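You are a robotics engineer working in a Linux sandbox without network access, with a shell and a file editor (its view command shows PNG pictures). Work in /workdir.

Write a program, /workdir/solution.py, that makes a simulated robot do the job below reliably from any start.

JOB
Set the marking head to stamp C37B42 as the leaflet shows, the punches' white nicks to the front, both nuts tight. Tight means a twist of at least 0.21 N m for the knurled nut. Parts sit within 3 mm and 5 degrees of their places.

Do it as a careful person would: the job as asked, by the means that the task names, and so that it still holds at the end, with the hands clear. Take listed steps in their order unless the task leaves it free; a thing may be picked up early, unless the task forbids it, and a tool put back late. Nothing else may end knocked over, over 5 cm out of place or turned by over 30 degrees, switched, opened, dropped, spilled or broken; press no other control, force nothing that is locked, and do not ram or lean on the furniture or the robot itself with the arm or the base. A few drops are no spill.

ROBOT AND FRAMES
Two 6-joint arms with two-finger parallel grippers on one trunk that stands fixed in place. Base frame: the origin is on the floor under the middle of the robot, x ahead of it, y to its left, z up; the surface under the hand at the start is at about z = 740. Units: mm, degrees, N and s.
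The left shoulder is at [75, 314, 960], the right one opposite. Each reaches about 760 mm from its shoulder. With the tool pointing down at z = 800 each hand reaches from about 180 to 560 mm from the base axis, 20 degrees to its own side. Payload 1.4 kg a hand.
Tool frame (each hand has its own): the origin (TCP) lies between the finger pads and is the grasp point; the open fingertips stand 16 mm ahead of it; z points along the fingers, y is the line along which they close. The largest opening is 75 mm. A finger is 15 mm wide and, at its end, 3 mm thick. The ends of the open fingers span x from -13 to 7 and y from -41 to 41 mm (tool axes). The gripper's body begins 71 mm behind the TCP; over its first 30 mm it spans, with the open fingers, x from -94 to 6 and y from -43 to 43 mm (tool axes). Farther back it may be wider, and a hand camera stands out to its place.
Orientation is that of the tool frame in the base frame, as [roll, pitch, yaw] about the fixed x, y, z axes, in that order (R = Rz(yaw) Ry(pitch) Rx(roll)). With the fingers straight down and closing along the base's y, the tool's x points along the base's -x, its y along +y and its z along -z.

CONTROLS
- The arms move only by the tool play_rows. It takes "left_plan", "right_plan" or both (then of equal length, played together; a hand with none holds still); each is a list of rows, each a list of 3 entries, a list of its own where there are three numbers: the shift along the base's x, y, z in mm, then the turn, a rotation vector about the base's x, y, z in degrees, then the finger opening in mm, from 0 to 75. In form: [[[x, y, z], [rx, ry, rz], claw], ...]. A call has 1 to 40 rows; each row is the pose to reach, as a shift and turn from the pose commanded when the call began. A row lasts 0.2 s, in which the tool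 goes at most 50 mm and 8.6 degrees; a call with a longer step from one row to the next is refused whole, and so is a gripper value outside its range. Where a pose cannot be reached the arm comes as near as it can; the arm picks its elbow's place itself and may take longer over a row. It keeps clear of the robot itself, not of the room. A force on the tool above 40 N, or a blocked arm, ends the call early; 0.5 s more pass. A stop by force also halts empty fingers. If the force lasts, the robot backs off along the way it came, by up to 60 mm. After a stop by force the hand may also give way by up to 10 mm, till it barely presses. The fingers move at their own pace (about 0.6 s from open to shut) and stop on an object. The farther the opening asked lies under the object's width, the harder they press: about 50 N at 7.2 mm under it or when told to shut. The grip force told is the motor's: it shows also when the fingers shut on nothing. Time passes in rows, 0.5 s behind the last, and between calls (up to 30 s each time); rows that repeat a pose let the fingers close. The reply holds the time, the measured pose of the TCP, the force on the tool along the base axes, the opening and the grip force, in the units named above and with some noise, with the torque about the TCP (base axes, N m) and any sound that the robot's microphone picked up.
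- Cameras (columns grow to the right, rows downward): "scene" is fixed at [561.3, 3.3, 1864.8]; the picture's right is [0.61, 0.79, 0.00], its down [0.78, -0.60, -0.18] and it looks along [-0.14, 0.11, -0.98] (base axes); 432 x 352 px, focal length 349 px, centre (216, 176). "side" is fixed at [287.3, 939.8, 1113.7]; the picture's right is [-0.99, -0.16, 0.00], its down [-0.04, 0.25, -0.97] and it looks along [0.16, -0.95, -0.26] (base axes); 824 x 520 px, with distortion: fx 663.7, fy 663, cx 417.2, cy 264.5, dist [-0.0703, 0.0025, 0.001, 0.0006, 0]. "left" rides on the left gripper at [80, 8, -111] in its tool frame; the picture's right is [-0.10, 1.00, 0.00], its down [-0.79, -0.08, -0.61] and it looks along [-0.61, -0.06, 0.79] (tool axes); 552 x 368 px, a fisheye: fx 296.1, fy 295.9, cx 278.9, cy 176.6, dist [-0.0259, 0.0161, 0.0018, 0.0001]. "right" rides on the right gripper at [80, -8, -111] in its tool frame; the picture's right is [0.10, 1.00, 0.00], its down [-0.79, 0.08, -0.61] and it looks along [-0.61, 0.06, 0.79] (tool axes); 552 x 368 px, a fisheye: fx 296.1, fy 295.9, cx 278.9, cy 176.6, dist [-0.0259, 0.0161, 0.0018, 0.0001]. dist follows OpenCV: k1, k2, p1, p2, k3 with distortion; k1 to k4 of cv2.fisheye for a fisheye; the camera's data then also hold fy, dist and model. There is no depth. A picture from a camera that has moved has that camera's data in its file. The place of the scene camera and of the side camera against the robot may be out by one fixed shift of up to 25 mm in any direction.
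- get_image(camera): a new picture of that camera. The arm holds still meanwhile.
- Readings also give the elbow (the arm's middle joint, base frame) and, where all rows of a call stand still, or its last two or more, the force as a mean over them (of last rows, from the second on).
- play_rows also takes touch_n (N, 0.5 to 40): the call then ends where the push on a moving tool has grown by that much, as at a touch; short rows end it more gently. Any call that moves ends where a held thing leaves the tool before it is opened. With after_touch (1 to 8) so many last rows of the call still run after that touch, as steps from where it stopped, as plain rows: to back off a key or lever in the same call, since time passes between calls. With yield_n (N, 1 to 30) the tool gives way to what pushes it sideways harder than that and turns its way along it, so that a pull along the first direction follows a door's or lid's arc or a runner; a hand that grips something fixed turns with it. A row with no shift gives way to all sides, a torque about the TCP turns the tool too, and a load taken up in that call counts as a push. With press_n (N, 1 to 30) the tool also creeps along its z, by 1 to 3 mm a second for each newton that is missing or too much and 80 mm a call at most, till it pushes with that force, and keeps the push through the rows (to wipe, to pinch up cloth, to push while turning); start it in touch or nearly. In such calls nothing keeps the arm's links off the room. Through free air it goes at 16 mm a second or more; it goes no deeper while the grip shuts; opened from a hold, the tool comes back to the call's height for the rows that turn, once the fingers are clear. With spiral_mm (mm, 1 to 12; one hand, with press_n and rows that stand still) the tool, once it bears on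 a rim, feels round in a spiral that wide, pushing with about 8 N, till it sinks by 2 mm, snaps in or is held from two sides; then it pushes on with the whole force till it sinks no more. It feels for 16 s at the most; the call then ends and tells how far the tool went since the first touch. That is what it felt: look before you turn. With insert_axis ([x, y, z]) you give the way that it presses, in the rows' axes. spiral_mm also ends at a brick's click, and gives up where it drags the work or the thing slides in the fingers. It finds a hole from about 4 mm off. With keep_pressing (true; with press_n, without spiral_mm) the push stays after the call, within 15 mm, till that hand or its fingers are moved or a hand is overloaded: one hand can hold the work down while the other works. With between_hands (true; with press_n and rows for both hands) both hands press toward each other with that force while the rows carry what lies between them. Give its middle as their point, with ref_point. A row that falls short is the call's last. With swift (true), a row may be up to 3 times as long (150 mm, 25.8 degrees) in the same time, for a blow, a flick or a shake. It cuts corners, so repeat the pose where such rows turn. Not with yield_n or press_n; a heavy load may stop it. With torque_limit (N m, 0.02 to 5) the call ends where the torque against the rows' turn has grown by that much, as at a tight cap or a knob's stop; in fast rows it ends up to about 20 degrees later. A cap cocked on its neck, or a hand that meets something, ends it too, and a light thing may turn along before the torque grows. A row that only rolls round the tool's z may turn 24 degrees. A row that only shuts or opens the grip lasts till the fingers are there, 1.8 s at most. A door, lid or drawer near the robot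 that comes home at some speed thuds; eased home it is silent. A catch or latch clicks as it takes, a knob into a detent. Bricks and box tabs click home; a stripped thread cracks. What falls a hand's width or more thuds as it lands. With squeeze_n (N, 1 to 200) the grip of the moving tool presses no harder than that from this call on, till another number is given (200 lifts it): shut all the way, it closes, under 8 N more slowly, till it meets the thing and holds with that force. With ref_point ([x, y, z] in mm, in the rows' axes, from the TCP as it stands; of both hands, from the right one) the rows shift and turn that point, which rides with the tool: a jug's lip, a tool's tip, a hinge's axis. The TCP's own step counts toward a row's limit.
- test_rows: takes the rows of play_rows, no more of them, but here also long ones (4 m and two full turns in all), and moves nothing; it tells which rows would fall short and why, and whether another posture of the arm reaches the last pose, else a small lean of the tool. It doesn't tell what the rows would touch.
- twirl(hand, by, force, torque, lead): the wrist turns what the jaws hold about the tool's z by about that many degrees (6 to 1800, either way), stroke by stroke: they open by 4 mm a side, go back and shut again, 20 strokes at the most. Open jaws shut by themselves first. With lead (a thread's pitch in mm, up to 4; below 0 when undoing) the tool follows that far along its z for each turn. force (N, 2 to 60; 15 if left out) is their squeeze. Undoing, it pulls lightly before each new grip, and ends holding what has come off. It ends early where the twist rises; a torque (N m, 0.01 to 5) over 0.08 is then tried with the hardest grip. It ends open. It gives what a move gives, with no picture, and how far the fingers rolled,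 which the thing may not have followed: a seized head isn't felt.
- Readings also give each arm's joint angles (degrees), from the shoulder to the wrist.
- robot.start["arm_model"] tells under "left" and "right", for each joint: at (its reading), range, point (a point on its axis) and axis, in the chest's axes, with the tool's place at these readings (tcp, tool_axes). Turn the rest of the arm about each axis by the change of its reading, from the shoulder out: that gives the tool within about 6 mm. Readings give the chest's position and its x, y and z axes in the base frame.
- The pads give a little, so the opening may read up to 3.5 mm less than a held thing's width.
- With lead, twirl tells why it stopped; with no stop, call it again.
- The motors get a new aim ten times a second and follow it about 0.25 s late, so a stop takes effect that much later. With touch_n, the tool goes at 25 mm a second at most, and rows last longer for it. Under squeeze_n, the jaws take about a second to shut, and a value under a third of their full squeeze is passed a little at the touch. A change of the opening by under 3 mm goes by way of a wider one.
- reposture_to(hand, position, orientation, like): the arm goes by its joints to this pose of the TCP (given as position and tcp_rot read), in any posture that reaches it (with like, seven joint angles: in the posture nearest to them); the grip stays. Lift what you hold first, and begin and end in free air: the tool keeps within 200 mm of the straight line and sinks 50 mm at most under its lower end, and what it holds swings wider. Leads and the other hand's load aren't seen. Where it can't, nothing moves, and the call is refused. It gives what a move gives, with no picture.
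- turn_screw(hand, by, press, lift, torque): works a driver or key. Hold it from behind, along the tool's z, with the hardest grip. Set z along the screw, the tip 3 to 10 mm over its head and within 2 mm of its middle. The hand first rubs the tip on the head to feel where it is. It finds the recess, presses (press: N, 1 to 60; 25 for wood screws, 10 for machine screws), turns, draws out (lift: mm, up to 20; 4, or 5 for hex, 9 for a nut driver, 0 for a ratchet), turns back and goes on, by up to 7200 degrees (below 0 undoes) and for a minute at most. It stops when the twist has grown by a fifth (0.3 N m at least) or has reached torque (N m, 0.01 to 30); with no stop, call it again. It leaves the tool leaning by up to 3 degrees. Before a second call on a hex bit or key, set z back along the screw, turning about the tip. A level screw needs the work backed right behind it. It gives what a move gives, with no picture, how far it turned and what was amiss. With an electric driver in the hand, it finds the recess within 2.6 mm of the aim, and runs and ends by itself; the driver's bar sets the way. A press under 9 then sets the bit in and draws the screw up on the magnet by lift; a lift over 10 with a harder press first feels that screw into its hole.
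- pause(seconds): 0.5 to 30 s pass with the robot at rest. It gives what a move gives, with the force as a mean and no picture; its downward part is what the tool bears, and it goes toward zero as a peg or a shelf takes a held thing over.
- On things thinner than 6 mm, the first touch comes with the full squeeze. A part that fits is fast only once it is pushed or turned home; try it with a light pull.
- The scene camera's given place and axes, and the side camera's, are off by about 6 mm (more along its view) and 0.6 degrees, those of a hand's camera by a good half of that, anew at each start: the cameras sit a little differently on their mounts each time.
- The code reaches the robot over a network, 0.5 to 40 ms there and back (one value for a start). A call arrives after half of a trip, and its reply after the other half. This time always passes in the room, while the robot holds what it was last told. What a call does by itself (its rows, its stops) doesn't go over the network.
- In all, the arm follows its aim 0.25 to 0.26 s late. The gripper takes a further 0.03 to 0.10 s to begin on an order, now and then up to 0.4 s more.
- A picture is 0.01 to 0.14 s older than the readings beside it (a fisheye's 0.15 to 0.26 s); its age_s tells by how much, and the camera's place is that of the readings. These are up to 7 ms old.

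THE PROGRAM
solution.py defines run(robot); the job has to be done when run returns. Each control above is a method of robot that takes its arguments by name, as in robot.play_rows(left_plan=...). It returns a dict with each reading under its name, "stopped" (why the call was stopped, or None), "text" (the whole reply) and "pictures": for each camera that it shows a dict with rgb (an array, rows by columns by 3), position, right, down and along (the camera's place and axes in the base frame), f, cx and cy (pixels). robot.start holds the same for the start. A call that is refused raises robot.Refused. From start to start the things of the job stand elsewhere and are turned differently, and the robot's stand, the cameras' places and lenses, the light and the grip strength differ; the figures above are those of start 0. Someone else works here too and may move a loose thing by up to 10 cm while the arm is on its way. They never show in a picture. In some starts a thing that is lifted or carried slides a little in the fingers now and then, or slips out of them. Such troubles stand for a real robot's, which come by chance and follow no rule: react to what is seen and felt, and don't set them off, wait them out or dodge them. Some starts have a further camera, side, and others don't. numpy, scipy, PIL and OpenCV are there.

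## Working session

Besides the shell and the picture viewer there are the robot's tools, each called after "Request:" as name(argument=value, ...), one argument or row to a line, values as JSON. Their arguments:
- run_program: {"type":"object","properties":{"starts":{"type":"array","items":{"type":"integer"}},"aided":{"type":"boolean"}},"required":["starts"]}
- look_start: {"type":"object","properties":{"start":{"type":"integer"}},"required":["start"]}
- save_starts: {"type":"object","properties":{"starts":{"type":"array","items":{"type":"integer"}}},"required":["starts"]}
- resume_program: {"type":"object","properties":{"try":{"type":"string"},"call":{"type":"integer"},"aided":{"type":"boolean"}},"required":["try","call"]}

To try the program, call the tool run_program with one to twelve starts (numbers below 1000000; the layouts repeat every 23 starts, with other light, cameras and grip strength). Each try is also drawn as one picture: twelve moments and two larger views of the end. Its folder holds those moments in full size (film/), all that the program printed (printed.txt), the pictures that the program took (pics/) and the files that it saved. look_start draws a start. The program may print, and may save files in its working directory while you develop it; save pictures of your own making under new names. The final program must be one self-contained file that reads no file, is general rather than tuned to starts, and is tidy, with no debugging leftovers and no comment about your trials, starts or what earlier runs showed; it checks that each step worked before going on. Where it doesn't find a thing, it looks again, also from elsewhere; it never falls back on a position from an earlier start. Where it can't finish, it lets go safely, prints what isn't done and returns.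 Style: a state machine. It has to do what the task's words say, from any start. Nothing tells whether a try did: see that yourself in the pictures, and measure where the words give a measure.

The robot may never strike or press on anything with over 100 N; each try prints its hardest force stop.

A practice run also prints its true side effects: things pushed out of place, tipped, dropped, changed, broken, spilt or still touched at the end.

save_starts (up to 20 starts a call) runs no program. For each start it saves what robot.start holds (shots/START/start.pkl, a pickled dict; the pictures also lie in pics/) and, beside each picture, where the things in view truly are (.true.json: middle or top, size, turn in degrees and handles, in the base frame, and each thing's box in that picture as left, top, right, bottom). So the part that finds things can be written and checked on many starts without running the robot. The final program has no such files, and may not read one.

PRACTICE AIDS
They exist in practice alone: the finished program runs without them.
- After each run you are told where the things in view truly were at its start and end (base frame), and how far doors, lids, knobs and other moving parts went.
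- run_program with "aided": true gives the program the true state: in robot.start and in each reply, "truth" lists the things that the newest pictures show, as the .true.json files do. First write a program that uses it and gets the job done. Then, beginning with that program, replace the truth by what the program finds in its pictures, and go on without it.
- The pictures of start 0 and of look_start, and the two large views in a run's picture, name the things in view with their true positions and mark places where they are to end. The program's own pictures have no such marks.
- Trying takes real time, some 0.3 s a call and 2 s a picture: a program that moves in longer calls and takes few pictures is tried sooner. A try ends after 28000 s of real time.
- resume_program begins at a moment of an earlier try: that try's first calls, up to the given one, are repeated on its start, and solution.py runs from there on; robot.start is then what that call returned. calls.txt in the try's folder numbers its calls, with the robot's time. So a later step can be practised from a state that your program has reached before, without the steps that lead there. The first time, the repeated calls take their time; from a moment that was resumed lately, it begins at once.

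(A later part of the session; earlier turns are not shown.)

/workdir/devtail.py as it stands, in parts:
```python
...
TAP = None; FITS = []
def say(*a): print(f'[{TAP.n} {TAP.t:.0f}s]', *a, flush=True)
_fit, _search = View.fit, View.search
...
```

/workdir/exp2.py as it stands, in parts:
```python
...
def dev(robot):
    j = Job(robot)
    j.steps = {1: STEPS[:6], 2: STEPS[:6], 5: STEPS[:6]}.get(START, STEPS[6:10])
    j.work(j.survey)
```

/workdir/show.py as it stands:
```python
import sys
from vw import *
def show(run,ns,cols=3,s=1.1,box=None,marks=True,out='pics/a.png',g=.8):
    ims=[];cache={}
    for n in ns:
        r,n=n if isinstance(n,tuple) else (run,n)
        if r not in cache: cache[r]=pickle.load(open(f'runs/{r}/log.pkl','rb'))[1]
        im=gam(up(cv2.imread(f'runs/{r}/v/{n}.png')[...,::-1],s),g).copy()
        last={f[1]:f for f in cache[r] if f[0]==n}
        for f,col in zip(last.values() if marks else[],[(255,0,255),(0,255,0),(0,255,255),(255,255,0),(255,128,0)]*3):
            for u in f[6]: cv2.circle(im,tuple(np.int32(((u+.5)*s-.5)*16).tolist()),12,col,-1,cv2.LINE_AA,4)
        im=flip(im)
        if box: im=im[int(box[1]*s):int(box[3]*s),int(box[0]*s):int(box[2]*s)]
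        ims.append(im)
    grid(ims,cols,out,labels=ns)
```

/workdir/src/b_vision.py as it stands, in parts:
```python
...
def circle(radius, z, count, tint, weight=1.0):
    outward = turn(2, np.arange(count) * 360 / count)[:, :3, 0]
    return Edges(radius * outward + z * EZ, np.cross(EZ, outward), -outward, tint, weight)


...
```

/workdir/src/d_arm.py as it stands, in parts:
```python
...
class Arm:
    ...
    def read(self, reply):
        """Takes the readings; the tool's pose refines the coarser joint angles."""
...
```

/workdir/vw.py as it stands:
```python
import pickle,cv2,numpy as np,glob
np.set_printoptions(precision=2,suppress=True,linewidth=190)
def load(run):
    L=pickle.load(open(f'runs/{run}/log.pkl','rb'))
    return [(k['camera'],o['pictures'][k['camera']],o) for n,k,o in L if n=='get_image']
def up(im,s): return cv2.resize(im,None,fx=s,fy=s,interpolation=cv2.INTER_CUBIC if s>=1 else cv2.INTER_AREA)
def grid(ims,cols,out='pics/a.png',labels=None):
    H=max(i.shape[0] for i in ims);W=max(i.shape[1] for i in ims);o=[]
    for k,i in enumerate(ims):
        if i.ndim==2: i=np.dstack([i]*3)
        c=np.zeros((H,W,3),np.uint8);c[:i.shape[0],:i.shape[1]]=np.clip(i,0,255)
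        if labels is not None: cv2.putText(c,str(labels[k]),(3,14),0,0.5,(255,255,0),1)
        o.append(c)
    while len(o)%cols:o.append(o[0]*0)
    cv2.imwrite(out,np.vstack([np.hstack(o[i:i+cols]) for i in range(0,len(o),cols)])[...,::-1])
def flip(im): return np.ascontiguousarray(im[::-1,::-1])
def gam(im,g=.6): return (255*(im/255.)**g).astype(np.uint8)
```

Request:
run_program(
  starts=[1,5,8,11],
  aided=true,
)

```text
start 1: the program crashed; ended at 244 s after 131 calls; force stops 0; side effects: type is still touched; picture: runs/009_start1/film.png
truly, at the start (base frame, mm): letter c punch middle [556.0, 246.0, 770.0], turned -76.0 degrees; figure three punch middle [596.0, 298.0, 770.0], turned -76.0 degrees; figure seven punch middle [526.0, 363.0, 770.0], turned -76.0 degrees; letter b punch middle [546.0, 285.0, 770.0], turned -76.0 degrees; figure four punch middle [606.0, 259.0, 770.0], turned -76.0 degrees; figure two punch middle [587.0, 337.0, 770.0], turned -76.0 degrees; stripper plate middle [587.0, -274.0, 758.0], turned -89.0 degrees; buffer sleeve middle [400.0, -330.0, 748.0], turned -73.0 degrees; buffer sleeve middle [490.0, -121.0, 748.0], turned 62.0 degrees; knurled nut middle [423.0, -269.0, 747.0], turned 51.0 degrees; knurled nut middle [496.0, -240.0, 747.0], turned -66.0 degrees; figure eight punch middle [536.0, 324.0, 770.0], turned -76.0 degrees; figure one punch middle [577.0, 375.0, 770.0], turned -76.0 degrees; plate rest middle [587.0, -274.0, 747.0], turned -89.0 degrees; type block middle [571.0, 292.0, 750.0], turned -76.0 degrees
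truly, at the end (base frame, mm): letter c punch middle [505.0, -49.0, 808.0], turned -90.0 degrees; figure three punch middle [505.0, -29.0, 808.0], turned -90.0 degrees; figure seven punch middle [505.0, -9.0, 808.0], turned -90.0 degrees; letter b punch middle [505.0, 10.0, 808.0], turned -90.0 degrees; figure four punch middle [605.0, 259.0, 807.0], turned -76.0 degrees; figure two punch middle [586.0, 337.0, 770.0], turned -76.0 degrees; stripper plate middle [587.0, -274.0, 758.0], turned -89.0 degrees; buffer sleeve middle [400.0, -330.0, 748.0], turned -73.0 degrees; buffer sleeve middle [490.0, -121.0, 748.0], turned 62.0 degrees; knurled nut middle [423.0, -269.0, 747.0], turned 51.0 degrees; knurled nut middle [496.0, -240.0, 747.0], turned -66.0 degrees; figure five punch middle [616.0, 220.0, 770.0], turned -76.0 degrees; letter h punch middle [565.0, 208.0, 770.0], turned -76.0 degrees; type block middle [571.0, 292.0, 750.0], turned -76.0 degrees; figure eight punch middle [536.0, 324.0, 770.0], turned -76.0 degrees; figure one punch middle [577.0, 375.0, 770.0], turned -76.0 degrees
) [546.72 282.9  741.86]
[106 196s] take (np.float64(0.7333333333333333), 30) [546.62 283.3  741.83] error [ 0.03  1.06 -0.38  0.15  0.05 -0.  ] gap 15.4 [-1.09 -0.19  0.59] lead [-0.   -0.18  0.07 -0.01  0.12  0.02]
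[107 199s] lifted [-0.99  0.37 -0.69] [-0.01 -0.16  0.17 -0.38 -0.16 -0.08] 15.4
[110 205s] look True [  0.9 165. ] [501.61  -5.46 732.48] part 0.79 29 [ 0.11  1.05  0.2   1.   -0.33 -0.26] rel [ 2.12  1.14 51.6   0.21 -0.06  0.16]
[114 212s] look True [  0.95 163.  ] [502.75  -5.17 734.85] part 0.85 34 [-0.   -0.29 -0.63  0.56 -0.19  0.07] rel [-1.   -0.76 21.9  -0.01 -0.07  0.18]
[114 212s] lead [ 0.02 -0.11  0.4  -0.2   0.06  0.  ]
[118 221s] peck 0 0 [-1.29 -0.78  6.43] [ 0.73  0.04 -4.56  0.15 -0.28 -0.03]
[119 222s] down [ 0.74 -0.6  13.63 -0.07 -0.15  0.12]
[120 224s] released [-0.41  0.13  2.86]
[122 227s] check punch B 0.83 24 [ 0.16  0.    0.4  -0.09  0.32 -0.14]
[122 227s] plan punch 4 left lean 18.0 merit 1.72 [606.33 256.11 741.83] 13 0
[125 233s] hover (np.float64(0.8333333333333334), 30) [606.65 255.57 742.63]
[130 241s] take (np.float64(0.5666666666666667), 30) [605.42 256.39 741.61] error [-1.27 -1.5  -1.94 -0.27  0.14 -0.14] gap 15.0 [-0.28 -0.22  3.25] lead [ 0.03 -0.41 -0.07  0.1   0.13  0.12]
[131 244s] lifted [-1.07  0.53  0.99] [ 0.06  0.21 -0.18 -0.2   0.06  0.12] 15.0
[131 244s] real 193 cpu 8 pics 30
Traceback (most recent call last):
  File "solution.py", line 1269, in run
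    try: dev(TAP)
         ~~~^^^^^
  File "solution.py", line 1307, in dev
    j.work(j.survey)
    ~~~~~~^^^^^^^^^^
  File "solution.py", line 1037, in work
    state = state()
  File "solution.py", line 1190, in bring
    self.reach(self.arm, self.over(0, 0, self.how.entry + 25))
    ~~~~~~~~~~^^^^^^^^^^^^^^^^^^^^^^^^^^^^^^^^^^^^^^^^^^^^^^^^
  File "solution.py", line 932, in reach
    self.travel(arm, arm.joints_for(tool), opening)
    ~~~~~~~~~~~^^^^^^^^^^^^^^^^^^^^^^^^^^^^^^^^^^^^
  File "solution.py", line 922, in travel
    arm.carry(self.route(arm, goal, arm.gap if opening is None else opening), opening)
              ~~~~~~~~~~^^^^^^^^^^^^^^^^^^^^^^^^^^^^^^^^^^^^^^^^^^^^^^^^^^^^
  File "solution.py", line 916, in route
    raise Trouble(f'no free way for the {arm.hand} hand')
<run_path>.Trouble: no free way for the left hand

start 5: the program crashed; ended at 127 s after 62 calls; force stops 0; side effects: none; picture: runs/009_start5/film.png
truly, at the start (base frame, mm): letter c punch middle [488.0, 144.0, 770.0], turned -83.0 degrees; figure three punch middle [535.0, 190.0, 770.0], turned -83.0 degrees; figure seven punch middle [474.0, 263.0, 770.0], turned -83.0 degrees; letter b punch middle [484.0, 184.0, 770.0], turned -83.0 degrees; figure four punch middle [540.0, 150.0, 770.0], turned -83.0 degrees; figure two punch middle [531.0, 229.0, 770.0], turned -83.0 degrees; stripper plate middle [645.0, -310.0, 758.0], turned -98.0 degrees; buffer sleeve middle [586.0, 40.0, 748.0], turned 56.0 degrees; buffer sleeve middle [621.0, -137.0, 748.0], turned 110.0 degrees; knurled nut middle [508.0, -367.0, 747.0], turned -99.0 degrees; knurled nut middle [388.0, -409.0, 747.0], turned -103.0 degrees; figure eight punch middle [479.0, 223.0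, 770.0], turned -83.0 degrees; figure one punch middle [526.0, 269.0, 770.0], turned -83.0 degrees; letter h punch middle [493.0, 104.0, 770.0], turned -83.0 degrees; type block middle [509.0, 187.0, 750.0], turned -83.0 degrees
truly, at the end (base frame, mm): letter c punch middle [505.0, -149.0, 808.0], turned -90.0 degrees; figure three punch middle [535.0, 190.0, 770.0], turned -83.0 degrees; figure seven punch middle [474.0, 263.0, 770.0], turned -83.0 degrees; letter b punch middle [484.0, 184.0, 770.0], turned -83.0 degrees; figure four punch middle [540.0, 150.0, 770.0], turned -83.0 degrees; figure two punch middle [531.0, 229.0, 770.0], turned -83.0 degrees; stripper plate middle [645.0, -310.0, 758.0], turned -98.0 degrees; buffer sleeve middle [586.0, 40.0, 748.0], turned 56.0 degrees; buffer sleeve middle [621.0, -137.0, 748.0], turned 110.0 degrees; knurled nut middle [508.0, -367.0, 747.0], turned -99.0 degrees; knurled nut middle [388.0, -409.0, 747.0], turned -103.0 degrees; type block middle [509.0, 187.0, 750.0], turned -83.0 degrees; figure eight punch middle [479.0, 223.0, 770.0], turned -83.0 degrees; figure five punch middle [545.0, 110.0, 770.0], turned -83.0 degrees; figure one punch middle [526.0, 269.0, 770.0], turned -83.0 degrees; letter h punch middle [493.0, 104.0, 770.0], turned -83.0 degrees
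[26 49s] plan punch C right lean 39.0 merit 1.03 [481.86 143.12 744.02] 6 0
[32 67s] hover (np.float64(0.6666666666666666), 30) [481.08 143.21 744.23]
[38 77s] take (np.float64(0.7666666666666667), 30) [482.02 143.62 745.36] error [-0.66  1.    3.78  0.21  0.34  0.39] gap 15.4 [-0.27  0.14 -1.04] lead [ 0.   -0.02 -0.28  0.15  0.1  -0.05]
[39 81s] lifted [ 0.06 -0.8  -0.14] [ 0.07  0.32 -0.66  0.37  0.09  0.12] 15.4
[42 87s] look True [  0.98 211.  ] [ 497.9  -102.27  738.53] part 0.9 31 [-0.31  0.17 -0.22  0.25  0.31 -0.06] rel [-1.15 -0.4  44.77  0.36  0.13  1.22]
[46 94s] look True [  0.99 219.  ] [ 498.18 -101.39  739.67] part 0.94 31 [ 0.02 -0.04 -0.    0.13  0.02  0.02] rel [-0.09 -0.72 25.51 -0.11 -0.03  0.07]
[46 94s] lead [-0.02 -0.08 -0.24  0.19  0.1   0.05]
[50 103s] peck 0 0 [ 0.38 -0.09  2.68] [-0.44  0.46 -4.27  0.28  0.22  0.04]
[51 104s] down [-0.28  0.93 12.6   0.21  0.12  0.12]
[52 106s] released [ 0.9  -0.05  1.51]
[54 109s] check punch C 0.96 24 [ 0.06 -0.13  0.2   0.31  0.06  0.07]
[54 109s] plan punch 3 left lean 48.0 merit 0.8 [529.1  189.31 745.36] 7 0
[58 121s] hover (np.float64(1.0), 18) [526.8  190.12 748.79]
[62 127s] real 90 cpu 5 pics 15
Traceback (most recent call last):
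  File "solution.py", line 1269, in run
    try: dev(TAP)
         ~~~^^^^^
  File "solution.py", line 1307, in dev
    j.work(j.survey)
    ~~~~~~^^^^^^^^^^
  File "solution.py", line 1037, in work
    state = state()
  File "solution.py", line 1158, in take
    raise Trouble(f'the {part.name} is not between the fingers')
<run_path>.Trouble: the punch 3 is not between the fingers

start 8: the program crashed; ended at 322 s after 154 calls; force stops 1, the hardest at 40 N; side effects: none; picture: runs/009_start8/film.png
truly, at the start (base frame, mm): letter c punch middle [423.0, 207.0, 770.0], turned -94.0 degrees; figure three punch middle [478.0, 243.0, 770.0], turned -94.0 degrees; figure seven punch middle [431.0, 326.0, 770.0], turned -94.0 degrees; letter b punch middle [426.0, 247.0, 770.0], turned -94.0 degrees; figure four punch middle [475.0, 203.0, 770.0], turned -94.0 degrees; figure two punch middle [480.0, 283.0, 770.0], turned -94.0 degrees; stripper plate middle [606.0, -214.0, 758.0], turned -71.0 degrees; buffer sleeve middle [402.0, -4.0, 748.0], turned 25.0 degrees; buffer sleeve middle [585.0, 99.0, 748.0], turned -108.0 degrees; knurled nut middle [362.0, -271.0, 747.0], turned 167.0 degrees; knurled nut middle [606.0, -371.0, 747.0], turned -67.0 degrees; figure eight punch middle [428.0, 287.0, 770.0], turned -94.0 degrees; figure one punch middle [483.0, 323.0, 770.0], turned -94.0 degrees; type block middle [452.0, 245.0, 750.0], turned -94.0 degrees; letter h punch middle [421.0, 167.0, 770.0], turned -94.0 degrees; figure five punch middle [473.0, 163.0, 770.0], turned -94.0 degrees
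truly, at the end (base frame, mm): letter c punch middle [423.0, 207.0, 770.0], turned -94.0 degrees; figure three punch middle [478.0, 243.0, 770.0], turned -94.0 degrees; figure seven punch middle [431.0, 326.0, 770.0], turned -94.0 degrees; letter b punch middle [426.0, 247.0, 770.0], turned -94.0 degrees; figure four punch middle [475.0, 203.0, 770.0], turned -94.0 degrees; figure two punch middle [480.0, 283.0, 770.0], turned -94.0 degrees; stripper plate middle [505.0, 0.0, 826.0], turned -90.0 degrees; buffer sleeve middle [505.0, 82.0, 814.0], turned 39.0 degrees; buffer sleeve middle [505.0, -82.0, 814.0], turned -77.0 degrees; knurled nut middle [362.0, -271.0, 747.0], turned 167.0 degrees; knurled nut middle [460.0, -30.0, 759.0], turned -107.0 degrees; plate rest middle [606.0, -214.0, 747.0], turned -71.0 degrees; figure five punch middle [473.0, 163.0, 770.0], turned -94.0 degrees; letter h punch middle [421.0, 167.0, 770.0], turned -94.0 degrees; leaflet middle [819.0, 3.0, 873.0], turned -87.0 degrees; type block middle [452.0, 245.0, 750.0], turned -94.0 degrees
led nut', [503.0, -82.0, 846.0], -36.0, 0)]
[128 242s] range -70 70
[129 245s] stroke 0 [  1.25   2.22   9.12   0.6    0.73 -69.82] lag 0.18 [ 0.23  0.94 -0.16  0.3   0.14  0.43] T [0.01, 0.1, 0.06] 27.0 []
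[132 251s]   nut 0.5 82 7.02 [ 1.75 -0.21 11.58] [('knurled nut', [362.0, -271.0, 747.0], 167.0, 0), ('knurled nut', [501.0, -74.0, 842.0], -123.0, 43)]
[134 261s] stroke 1 [  0.69   0.7    7.06   0.18   0.66 -69.85] lag 0.15 [ 0.22  0.89 -0.52  0.35  0.35  0.36] T [0.09, 0.02, 0.07] 0.0 []
[137 267s]   nut 0.18 82 7.35 [-0.25 -0.06  9.97] [('knurled nut', [362.0, -271.0, 747.0], 167.0, 0), ('knurled nut', [460.0, -30.0, 759.0], -107.0, 180)]
[139 277s] stroke 2 [  0.38  -0.13   6.74  -0.05   0.54 -70.05] lag -0.05 [ 0.19  0.67 -0.23 -0.06  0.41  0.12] T [0.1, -0.01, 0.0] 0.0 []
[142 284s]   nut 0.18 82 8.07 [-0.32  1.89 10.79] [('knurled nut', [362.0, -271.0, 747.0], 167.0, 0), ('knurled nut', [460.0, -30.0, 759.0], -107.0, 180)]
[144 293s] stroke 3 [  1.25   0.37   7.39   0.09   0.89 -69.88] lag 0.12 [ 0.36  1.25 -1.33  0.94  0.58  0.47] T [0.05, 0.05, 0.07] 0.0 []
[147 300s]   nut 0.26 82 8.74 [-0.18 -1.74 11.11] [('knurled nut', [362.0, -271.0, 747.0], 167.0, 0), ('knurled nut', [460.0, -30.0, 759.0], -107.0, 180)]
[149 310s] stroke 4 [  0.94   0.29   9.09   0.04   0.71 -70.02] lag -0.02 [ 0.28  0.91 -0.48  0.18  0.47  0.24] T [0.04, 0.1, 0.01] 0.0 []
[152 317s]   nut 0.27 82 9.69 [-0.23  1.76 13.77] [('knurled nut', [362.0, -271.0, 747.0], 167.0, 0), ('knurled nut', [460.0, -30.0, 759.0], -107.0, 180)]
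[154 322s] real 244 cpu 11 pics 37
Traceback (most recent call last):
  File "solution.py", line 1269, in run
    try: dev(TAP)
         ~~~^^^^^
  File "solution.py", line 1307, in dev
    j.work(j.survey)
    ~~~~~~^^^^^^^^^^
  File "solution.py", line 1037, in work
    state = state()
  File "solution.py", line 1289, in screw
    a.play(arc(y, lo, z - 5, z - 5), 0.0)
    ~~~~~~^^^^^^^^^^^^^^^^^^^^^^^^^^^^^^^
  File "solution.py", line 783, in play
    raise Trouble(f"the {self.hand} arm stopped: {reply['stopped'] or 'out of reach'}")
<run_path>.Trouble: the right arm stopped: stopped in row 3 (right hand): the force on the tool passed its limit at 40 N (the readings are from after the stop); the commanded pose is now the measured one

start 11: the program crashed; ended at 270 s after 139 calls; force stops 0; side effects: head nut is still touched; picture: runs/009_start11/film.png
truly, at the start (base frame, mm): letter c punch middle [437.0, 154.0, 770.0], turned -83.0 degrees; figure three punch middle [483.0, 200.0, 770.0], turned -83.0 degrees; figure seven punch middle [421.0, 273.0, 770.0], turned -83.0 degrees; letter b punch middle [432.0, 194.0, 770.0], turned -83.0 degrees; figure four punch middle [488.0, 161.0, 770.0], turned -83.0 degrees; figure two punch middle [478.0, 240.0, 770.0], turned -83.0 degrees; stripper plate middle [615.0, -212.0, 758.0], turned -89.0 degrees; buffer sleeve middle [562.0, 199.0, 748.0], turned -125.0 degrees; buffer sleeve middle [649.0, -60.0, 748.0], turned 54.0 degrees; knurled nut middle [462.0, -282.0, 747.0], turned -4.0 degrees; knurled nut middle [509.0, -360.0, 747.0], turned 77.0 degrees; figure one punch middle [473.0, 280.0, 770.0], turned -83.0 degrees; figure eight punch middle [426.0, 233.0, 770.0],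 turned -83.0 degrees; type block middle [457.0, 197.0, 750.0], turned -83.0 degrees
truly, at the end (base frame, mm): letter c punch middle [437.0, 154.0, 770.0], turned -83.0 degrees; figure three punch middle [483.0, 200.0, 770.0], turned -83.0 degrees; figure seven punch middle [421.0, 273.0, 770.0], turned -83.0 degrees; letter b punch middle [432.0, 194.0, 770.0], turned -83.0 degrees; figure four punch middle [488.0, 161.0, 770.0], turned -83.0 degrees; figure two punch middle [478.0, 240.0, 770.0], turned -83.0 degrees; stripper plate middle [505.0, 0.0, 826.0], turned -90.0 degrees; buffer sleeve middle [505.0, 82.0, 814.0], turned -142.0 degrees; buffer sleeve middle [505.0, -82.0, 814.0], turned 44.0 degrees; knurled nut middle [509.0, -66.0, 841.0], turned -26.0 degrees; knurled nut middle [509.0, -360.0, 747.0], turned 77.0 degrees; plate rest middle [615.0, -213.0, 747.0], turned -89.0 degrees; figure five punch middle [493.0, 121.0, 770.0], turned -83.0 degrees; letter h punch middle [442.0, 114.0, 770.0], turned -83.0 degrees; type block middle [457.0, 197.0, 750.0], turned -83.0 degrees; leaflet middle [815.0, 41.0, 873.0], turned -91.0 degrees
0.46 10.67  0.36  0.2  -0.1 ]
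[111 219s] released [-0.28 -0.72  1.36]
[113 223s] check plate 0.93 173 [ 0.1   0.3  -0.38 -0.88 -0.09  0.12]
[116 228s] plan nut right lean 12.0 merit 1.99 [ 450.5  -291.    740.25] 0 30
[119 232s] hover (np.float64(0.6506849315068494), 82) [ 452.44 -291.37  742.55]
[123 238s] take (np.float64(0.6095890410958904), 82) [ 452.84 -290.51  741.18] error [-0.99  1.41  0.38  0.07  0.09 -0.17] gap 28.8 [-1.43  0.01 -0.38] lead [-0.03 -0.04 -0.39  0.29  0.07  0.09]
[124 241s] lifted [-1.52  0.47 -1.17] [-0.09 -0.07 -0.19 -0.02 -0.04 -0.01] 28.8
[127 246s] look True [  0.81 122.  ] [498.26  -9.64 745.82] part 0.79 48 [-0.21  0.85 -0.07 -0.75 -0.11 -0.  ] rel [-0.53  0.74 34.82 -0.07  0.25  0.18]
[130 251s] look True [  0.77 126.  ] [497.37  -8.84 745.57] part 0.78 48 [-0.02  0.26 -0.23 -0.38 -0.09 -0.  ] rel [ 1.7   1.14 14.52 -0.1   0.32  0.02]
[130 251s] lead [-0.07  0.07 -0.45  0.33  0.04  0.04]
[132 256s] peck 0 0 [ 0.1  -0.77  4.3 ] [ 0.43  1.81 -2.61  0.59 -0.07  0.01]
[133 256s] look True [  0.83 125.  ] [497.81  -9.54 744.84] part 0.74 48 [-0.02  0.11 -0.11 -0.21 -0.03 -0.  ] rel [-0.35  1.8   6.14  0.5  -0.15  0.1 ]
[133 256s] [('knurled nut', [502.0, -83.0, 846.0], 24.0, 3), ('knurled nut', [509.0, -360.0, 747.0], 77.0, 0)]
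[133 256s] range -70 70
[134 259s] stroke 0 [  1.58   1.02   7.1    0.36   0.57 -69.78] lag 0.22 [ 0.29  0.72  0.07 -0.09  0.33  0.49] T [-0.05, 0.02, 0.08] 28.8 []
[137 266s]   nut 0.35 82 6.34 [ 3.15 -0.39 11.06] [('knurled nut', [500.0, -79.0, 842.0], -46.0, 43), ('knurled nut', [509.0, -360.0, 747.0], 77.0, 0)]
[139 270s] real 221 cpu 10 pics 34
Traceback (most recent call last):
  File "solution.py", line 1269, in run
    try: dev(TAP)
         ~~~^^^^^
  File "solution.py", line 1307, in dev
    j.work(j.survey)
    ~~~~~~^^^^^^^^^^
  File "solution.py", line 1037, in work
    state = state()
  File "solution.py", line 1289, in screw
    a.play(arc(y, lo, z - 5, z - 5), 0.0)
    ~~~~~~^^^^^^^^^^^^^^^^^^^^^^^^^^^^^^^
  File "solution.py", line 783, in play
    raise Trouble(f"the {self.hand} arm stopped: {reply['stopped'] or 'out of reach'}")
<run_path>.Trouble: the right arm stopped: stopped in row 4 (right hand): the held thing left the tool; the commanded pose is now the measured one
```

```bash
cd /workdir && python - <<'E'
s=open('devtail.py').read()
s=s.replace("def say(*a): print(f'[{TAP.n} {TAP.t:.0f}s]', *a, flush=True)","""def _f(x):
    if isinstance(x, (float, np.floating)): return f'{x:.2f}'.rstrip('0').rstrip('.') if abs(x) < 1 else f'{x:.1f}'
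    if isinstance(x, (np.ndarray, tuple, list)): return '[' + ' '.join(_f(y) for y in x) + ']'
    return str(x)
def say(*a): print(f'{TAP.n} {TAP.t:.0f}s', *map(_f, a), file=open('dev.txt', 'a'))""")
s=s.replace("    try: dev(TAP)\n","    try: dev(TAP)\n    except Exception:\n        import traceback; say('CRASH', ''.join(traceback.format_exc().splitlines(True)[-12:])); print('CRASH')\n")
open('devtail.py','w').write(s)
E
grep -v -e lead -e lifted runs/009_start1/printed.txt | grep -e peck -e 'look' -e check| sed 's/np.float64//g; s/  */ /g' | cut -c1-170 | head -40; echo; sed 's/np.float64//g; s/  */ /g' runs/009_start8/printed.txt | head -48 | cut -c1-190
```

```text
[36 64s] look True [ 0.92 222. ] [500.08 -4.03 738.54] part 1.0 31 [ 0.1 0.74 -0.21 1.02 -0.52 -0.26] rel [ 0.78 -2.33 42.84 0.53 -0.01 -2.96]
[40 70s] look True [ 0.94 218. ] [499.64 -4.28 738.1 ] part 0.97 33 [ 0.06 0.41 0.06 0.52 -0.12 0.05] rel [ 1.53 1.53 34.18 0.68 -0.53 -0.22]
[44 80s] peck 0 0 [-1.53 0.95 0.61] [ 0.91 1.46 -3.74 0.17 -0.11 -0.02]
[48 86s] check punch C 0.96 24 [ 0.14 0.03 0.17 -0.1 0.27 -0.48]
[59 108s] look True [ 0.98 203. ] [500.95 -5.48 738.83] part 1.0 33 [ 0.34 0.88 0. 0.92 -0.53 -0.18] rel [ 1.55 0.22 45.43 -0.16 -0.09 -0.46]
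[63 115s] look True [ 0.97 198. ] [501.19 -6. 737.17] part 0.85 33 [ 0.13 0.1 -0.1 0.19 -0.32 0.09] rel [-1.63 -0.7 24.76 -0.21 0.38 0.06]
[67 124s] peck 0 0 [0.6 0.47 3.12] [ 0.29 1.35 -4.08 0.19 -0.15 -0.06]
[71 130s] check punch 3 0.83 24 [ 0.12 -0.01 0.13 0.02 0.3 0.01]
[84 156s] look True [ 0.94 187. ] [503.05 -5.06 735.03] part 0.5 28 [-0.07 0.07 0.14 -0.04 0.26 -0.06] rel [ 1.07 -2.13 45.86 -0.07 0.03 -0.22]
[88 162s] look True [ 0.96 181. ] [502.29 -6.01 734.9 ] part 0.4 30 [-0.17 -0.28 -0.46 0.26 -0.05 -0.27] rel [ 0.03 2.56 22.35 0.05 -0.12 0.19]
[92 172s] peck 0 0 [0.54 1.67 3.71] [ 0.43 1.99 -5.38 0.37 -0.34 0. ]
[96 178s] check punch 7 0.83 24 [ 0.14 0.06 0.17 -0.07 0.49 -0.69]
[110 205s] look True [ 0.9 165. ] [501.61 -5.46 732.48] part 0.79 29 [ 0.11 1.05 0.2 1. -0.33 -0.26] rel [ 2.12 1.14 51.6 0.21 -0.06 0.16]
[114 212s] look True [ 0.95 163. ] [502.75 -5.17 734.85] part 0.85 34 [-0. -0.29 -0.63 0.56 -0.19 0.07] rel [-1. -0.76 21.9 -0.01 -0.07 0.18]
[118 221s] peck 0 0 [-1.29 -0.78 6.43] [ 0.73 0.04 -4.56 0.15 -0.28 -0.03]
[122 227s] check punch B 0.83 24 [ 0.16 0. 0.4 -0.09 0.32 -0.14]

[23 40s] plan sleeve left lean 30.0 merit 1.36 [586.07 110.42 738.2 ] -70 -40
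[26 47s] hover ((1.0), 82) [585.42 107.05 739.34]
[31 55s] take ((0.9794520547945206), 82) [584.77 108.72 740.19] error [-0.56 -1.71 -0.14 0.12 0.08 0.05] gap 20.5 [ 0.1 -0.3 0.76] lead [-0.04 0.05 -0.01 -0.08 -0.1 0.14]
[32 58s] lifted [ 0.11 0.12 -2.95] [ 0.12 -0.32 -0.09 0.35 0.34 -0.06] 20.5
[35 64s] look True [ 0.95 85. ] [508.14 8.95 742.57] part 0.98 49 [-0.05 -0.42 0.23 0.28 0.14 0. ] rel [ 0.29 3.14 52.93 0.07 -0.31 0.1 ]
[39 70s] look True [ 0.96 114. ] [508.06 10.13 741.8 ] part 1.0 49 [-0.03 -0.25 0.14 0.14 -0.05 0. ] rel [ 0.14 -1.35 39.09 -0.21 -0.02 -0.02]
[39 70s] lead [ 0.06 -0.17 0.17 0.07 0.09 -0.02]
[41 76s] peck 0 0 [ 0.15 -0.27 3.49] [ 0.24 0.11 -7.47 0.11 0.14 -0.19]
[42 79s] down [-0.16 -0.77 2.1 0.06 0.01 -0.17]
[43 80s] released [-1.37 0.91 -0.01]
[45 84s] check sleeve 0.81 74 [ 0.05 0.13 -0.09 0.07 -0.04 -0. ]
[48 89s] plan sleeve left lean 12.0 merit 1.99 [403.77 3.08 741.16] -40 -30
[51 95s] hover ((0.9931506849315068), 82) [405.07 2.55 741.27]
[57 105s] take ((0.9726027397260274), 82) [403.59 1.82 743.74] error [ 0.81 -1.35 1.22 -0.02 0.07 -0.13] gap 19.4 [ 0.28 -0.45 -0.08] lead [-0.04 -0.1 0.1 -0.11 0.07 0.02]
[58 109s] lifted [ 0.66 1.72 -3.43] [ 0.21 -0.49 0.05 0.09 -0.03 0.03] 19.4
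[61 114s] look True [ 0.91 266. ] [506.65 10.58 743.03] part 0.95 44 [-0.02 -0.1 0.27 0.14 -0.01 -0. ] rel [-0.74 0.96 58.31 -0.44 0.09 0.45]
[64 118s] look True [ 0.88 261. ] [505.74 11.73 741.92] part 0.95 44 [-0.01 -0.13 0.14 0.15 0.04 -0. ] rel [ 0.58 0.6 38.85 -0.16 -0.19 -0.1 ]
[64 118s] lead [-0.01 -0.11 0.01 -0.06 0.05 0. ]
[67 126s] peck 0 0 [-0.64 0.11 4.02] [ 0.24 -0.44 -4.91 0.11 0.12 0.03]
[68 129s] down [ 0.71 0.52 6.93 0.37 -0.07 0. ]
[69 130s] released [ 0.29 -0.62 3.93]
[71 134s] check sleeve 0.92 74 [ 0.22 0.22 0.41 -0.12 -0.05 -0. ]
[75 146s] plan plate right lean 27.0 merit 1.47 [ 616.65 -196.47 756.86] 20 0
[78 150s] hover ((0.9408805031446541), 180) [ 617.73 -195.51 757.1 ]
[86 164s] take ((0.9361111111111112), 165) [ 618.22 -196.32 757. ] error [-0.5 -0.61 0.67 -0.62 0.29 -0.14] gap 38.8 [ 0.31 -0.18 -1.26] lead [ 0.02 -0.06 -0.18 0.13 0.01 0.06]
[87 168s] lifted [-0.58 -0.28 1.79] [-0.01 -0.27 1.02 -1.08 -0.12 0.06] 38.8
[90 173s] look True [ 0.98 214. ] [508.35 14.37 744.39] part 0.96 158 [-0.04 0.91 0.62 -0.45 0.24 -0.1 ] rel [ 3.4 -2.71 37.36 -0.18 -0.76 -0.76]
[94 180s] look True [ 0.97 209. ] [508.63 15.39 744.11] part 0.95 158 [-0.02 0.23 -0.12 -0.05 0.05 0.12] rel [ 0.45 -1.62 21.05 -0.49 -0.2 -0.09]
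[94 180s] lead [-0.03 -0.24 -0.15 -0.3 -0.08 0.16]
[96 185s] peck 0 0 [0.72 0.21 3.82] [-0.31 0.71 -2.75 0.14 0.28 0.03]
[97 185s] look True [ 0.98 183. ] [509.13 15.79 743.04] part 0.94 158 [ 0.01 0.06 -0.07 0.11 0.02 0.03] rel [-0.15 0.15 13.61 0.28 0.12 -0.04]
[101 195s] peck 0 0 [ 0.03 -1.36 2.65] [-0.52 -0.05 -3.43 0.32 0.26 0.05]
[102 196s] down [ 0.37 0.41 12.31 0.43 0.06 0.08]
[103 197s] released [3. 1.38 7.21]
[105 201s] check plate 0.94 169 [ 0.45 0.45 0.44 -0.84 -0.35 -0.3 ]
[108 206s] plan nut right lean 24.0 merit 1.62 [ 630.43 -351.69 739.89] -10 20
[112 213s] hover ((0.6643835616438356), 82) [ 629.67 -353.23 741.19]
[117 221s] take ((0.6438356164383562), 82) [ 627.99 -352.54 743.95] error [-0.92 -1.88 0.72 -0.26 0.09 -0.04] gap 28.1 [-0.2 -0.15 1.76] lead [ 0. -0.18 0.06 -0.14 -0.05 0.09]
[118 224s] lifted [-0.53 0.79 -3.84] [-0.09 -0.33 -0.2 0.29 -0.08 -0.18] 28.1
[121 230s] look True [ 0.82 110. ] [507.18 15.66 746.1 ] part 0.87 48 [-0.13 0.23 -0.07 0.07 -0.05 -0. ] rel [ 2.34 2.89 30.49 0.14 0.41 0.1 ]
[123 232s] look True [ 0.82 113. ] [507.54 14.79 746.31] part 0.76 47 [ 0.04 0.23 0.13 0.52 -0.14 0. ] rel [-0.23 -0.11 15. 0.15 0.11 -0.04]
[123 232s] lead [ 0.02 -0.15 0.1 -0.15 -0.04 0.06]
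[127 242s] peck 0 0 [-1.65 1.34 3.85] [-0.32 2.7 -1.19 0.78 0.19 -0.04]
[128 242s] look True [ 0.81 137. ] [507.78 14.51 745.82] part 0.83 47 [-0.11 0.52 -0.36 -0.15 -0.05 -0. ] rel [-0.6 2.69 7.23 0.68 0.16 0.03]
[128 242s] [('knurled nut', [362.0, -271.0, 747.0], 167.0, 0), ('knurled nut', [503.0, -82.0, 846.0], -36.0, 0)]
[128 242s] range -70 70
[129 245s] stroke 0 [ 1.25 2.22 9.12 0.6 0.73 -69.82] lag 0.18 [ 0.23 0.94 -0.16 0.3 0.14 0.43] T [0.01, 0.1, 0.06] 27.0 []
[132 251s] nut 0.5 82 7.02 [ 1.75 -0.21 11.58] [('knurled nut', [362.0, -271.0, 747.0], 167.0, 0), ('knurled nut', [501.0, -74.0, 842.0], -123.0, 43)]
```

```bash
cd /workdir && python -c "
from show import *
show('009_start8',[56,94,116,123,128,('009_start11',133)],cols=3,s=1.15)"
```

```text
(no output)
```

View /workdir/pics/a.png

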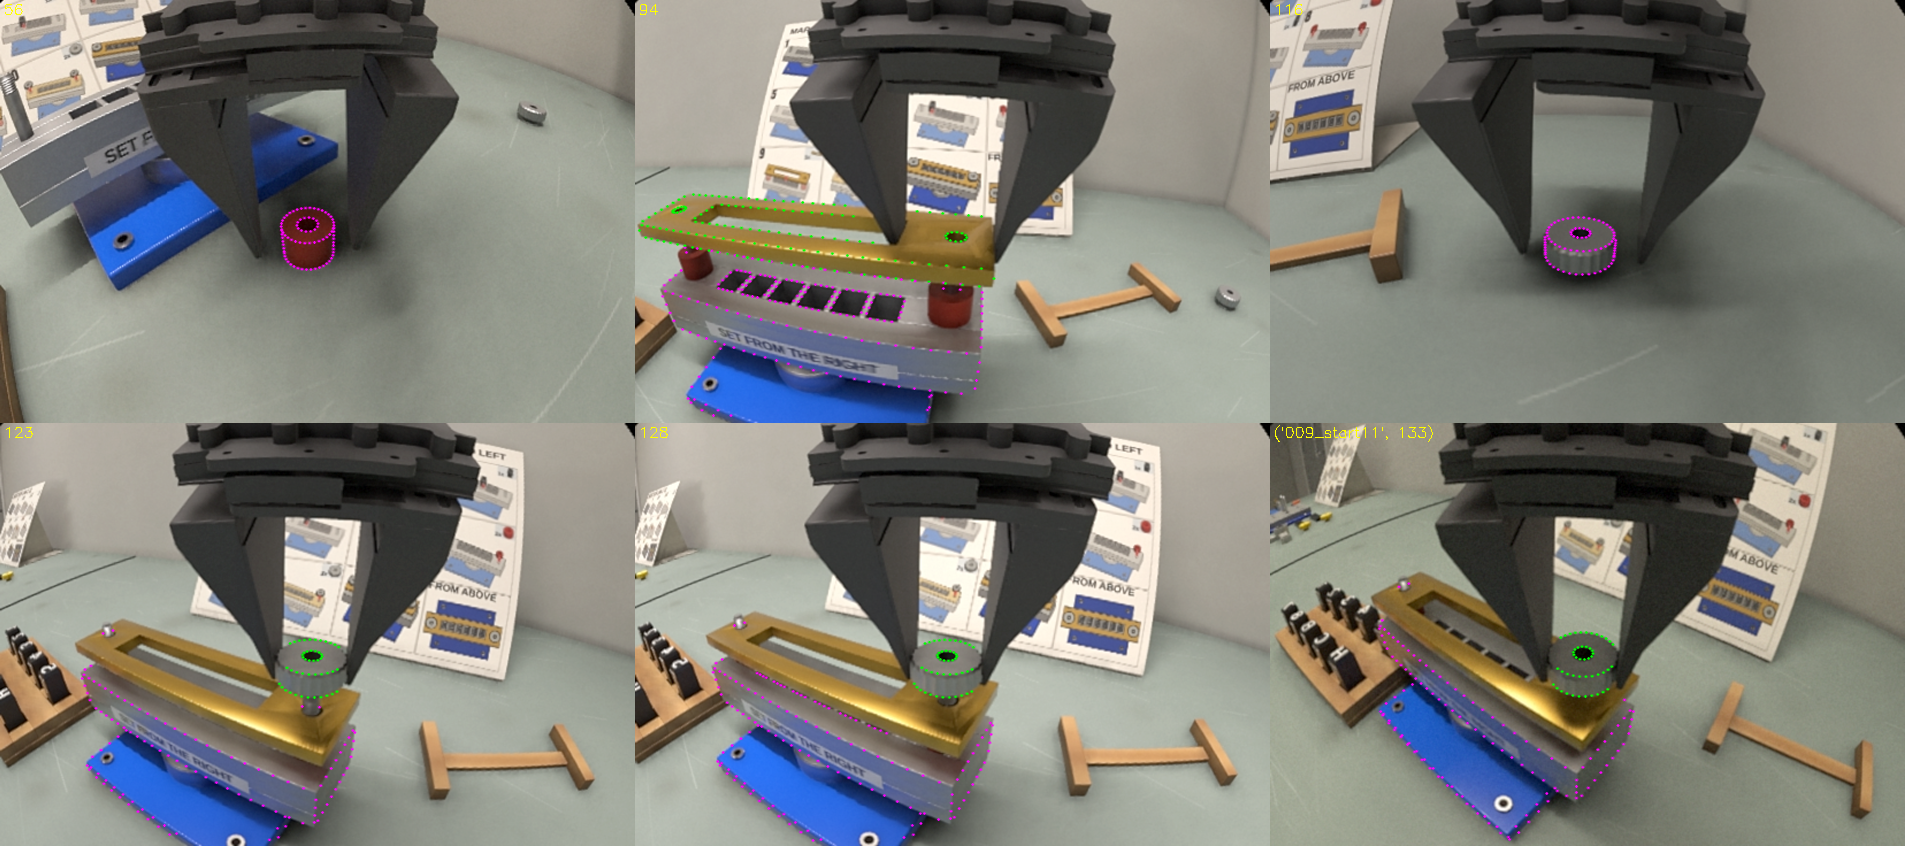

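```bash
cd /workdir && cat > zoom.py <<'E'
from vw import *
def zoom(items,name,cols=4,s=5,half=(45,40),marks=True,g=.8,out='pics/a.png'):
    ims=[];cache={}
    for r,n in items:
        if r not in cache: cache[r]=pickle.load(open(f'runs/{r}/log.pkl','rb'))[1]
        f=[f for f in cache[r] if f[0]==n and name in f[1]][-1]
        c=f[6].mean(0)
        for m in ([0,1] if marks==2 else [marks]):
            M=np.array([[-s,0,s*(c[0]+half[0])],[0,-s,s*(c[1]+half[1])]],float)
            im=gam(cv2.warpAffine(cv2.imread(f'runs/{r}/v/{n}.png')[...,::-1],M,(int(2*s*half[0]),int(2*s*half[1])),flags=cv2.INTER_CUBIC),g).copy()
            if m:
                for u in f[6]: cv2.circle(im,tuple(np.int32((M@np.r_[u,1])*16).tolist()),16,(255,0,255),-1,cv2.LINE_AA,4)
            ims.append(im)
    grid(ims,cols,out,labels=[f'{r[9:]}:{n}' for r,n in items for _ in range(2 if marks==2 else 1)])
E
python -c "
from zoom import *
zoom([('009_start8',116),('009_start8',123),('009_start8',128),('009_start11',122)],'nut',marks=2)"
```

```text
(no output)
```

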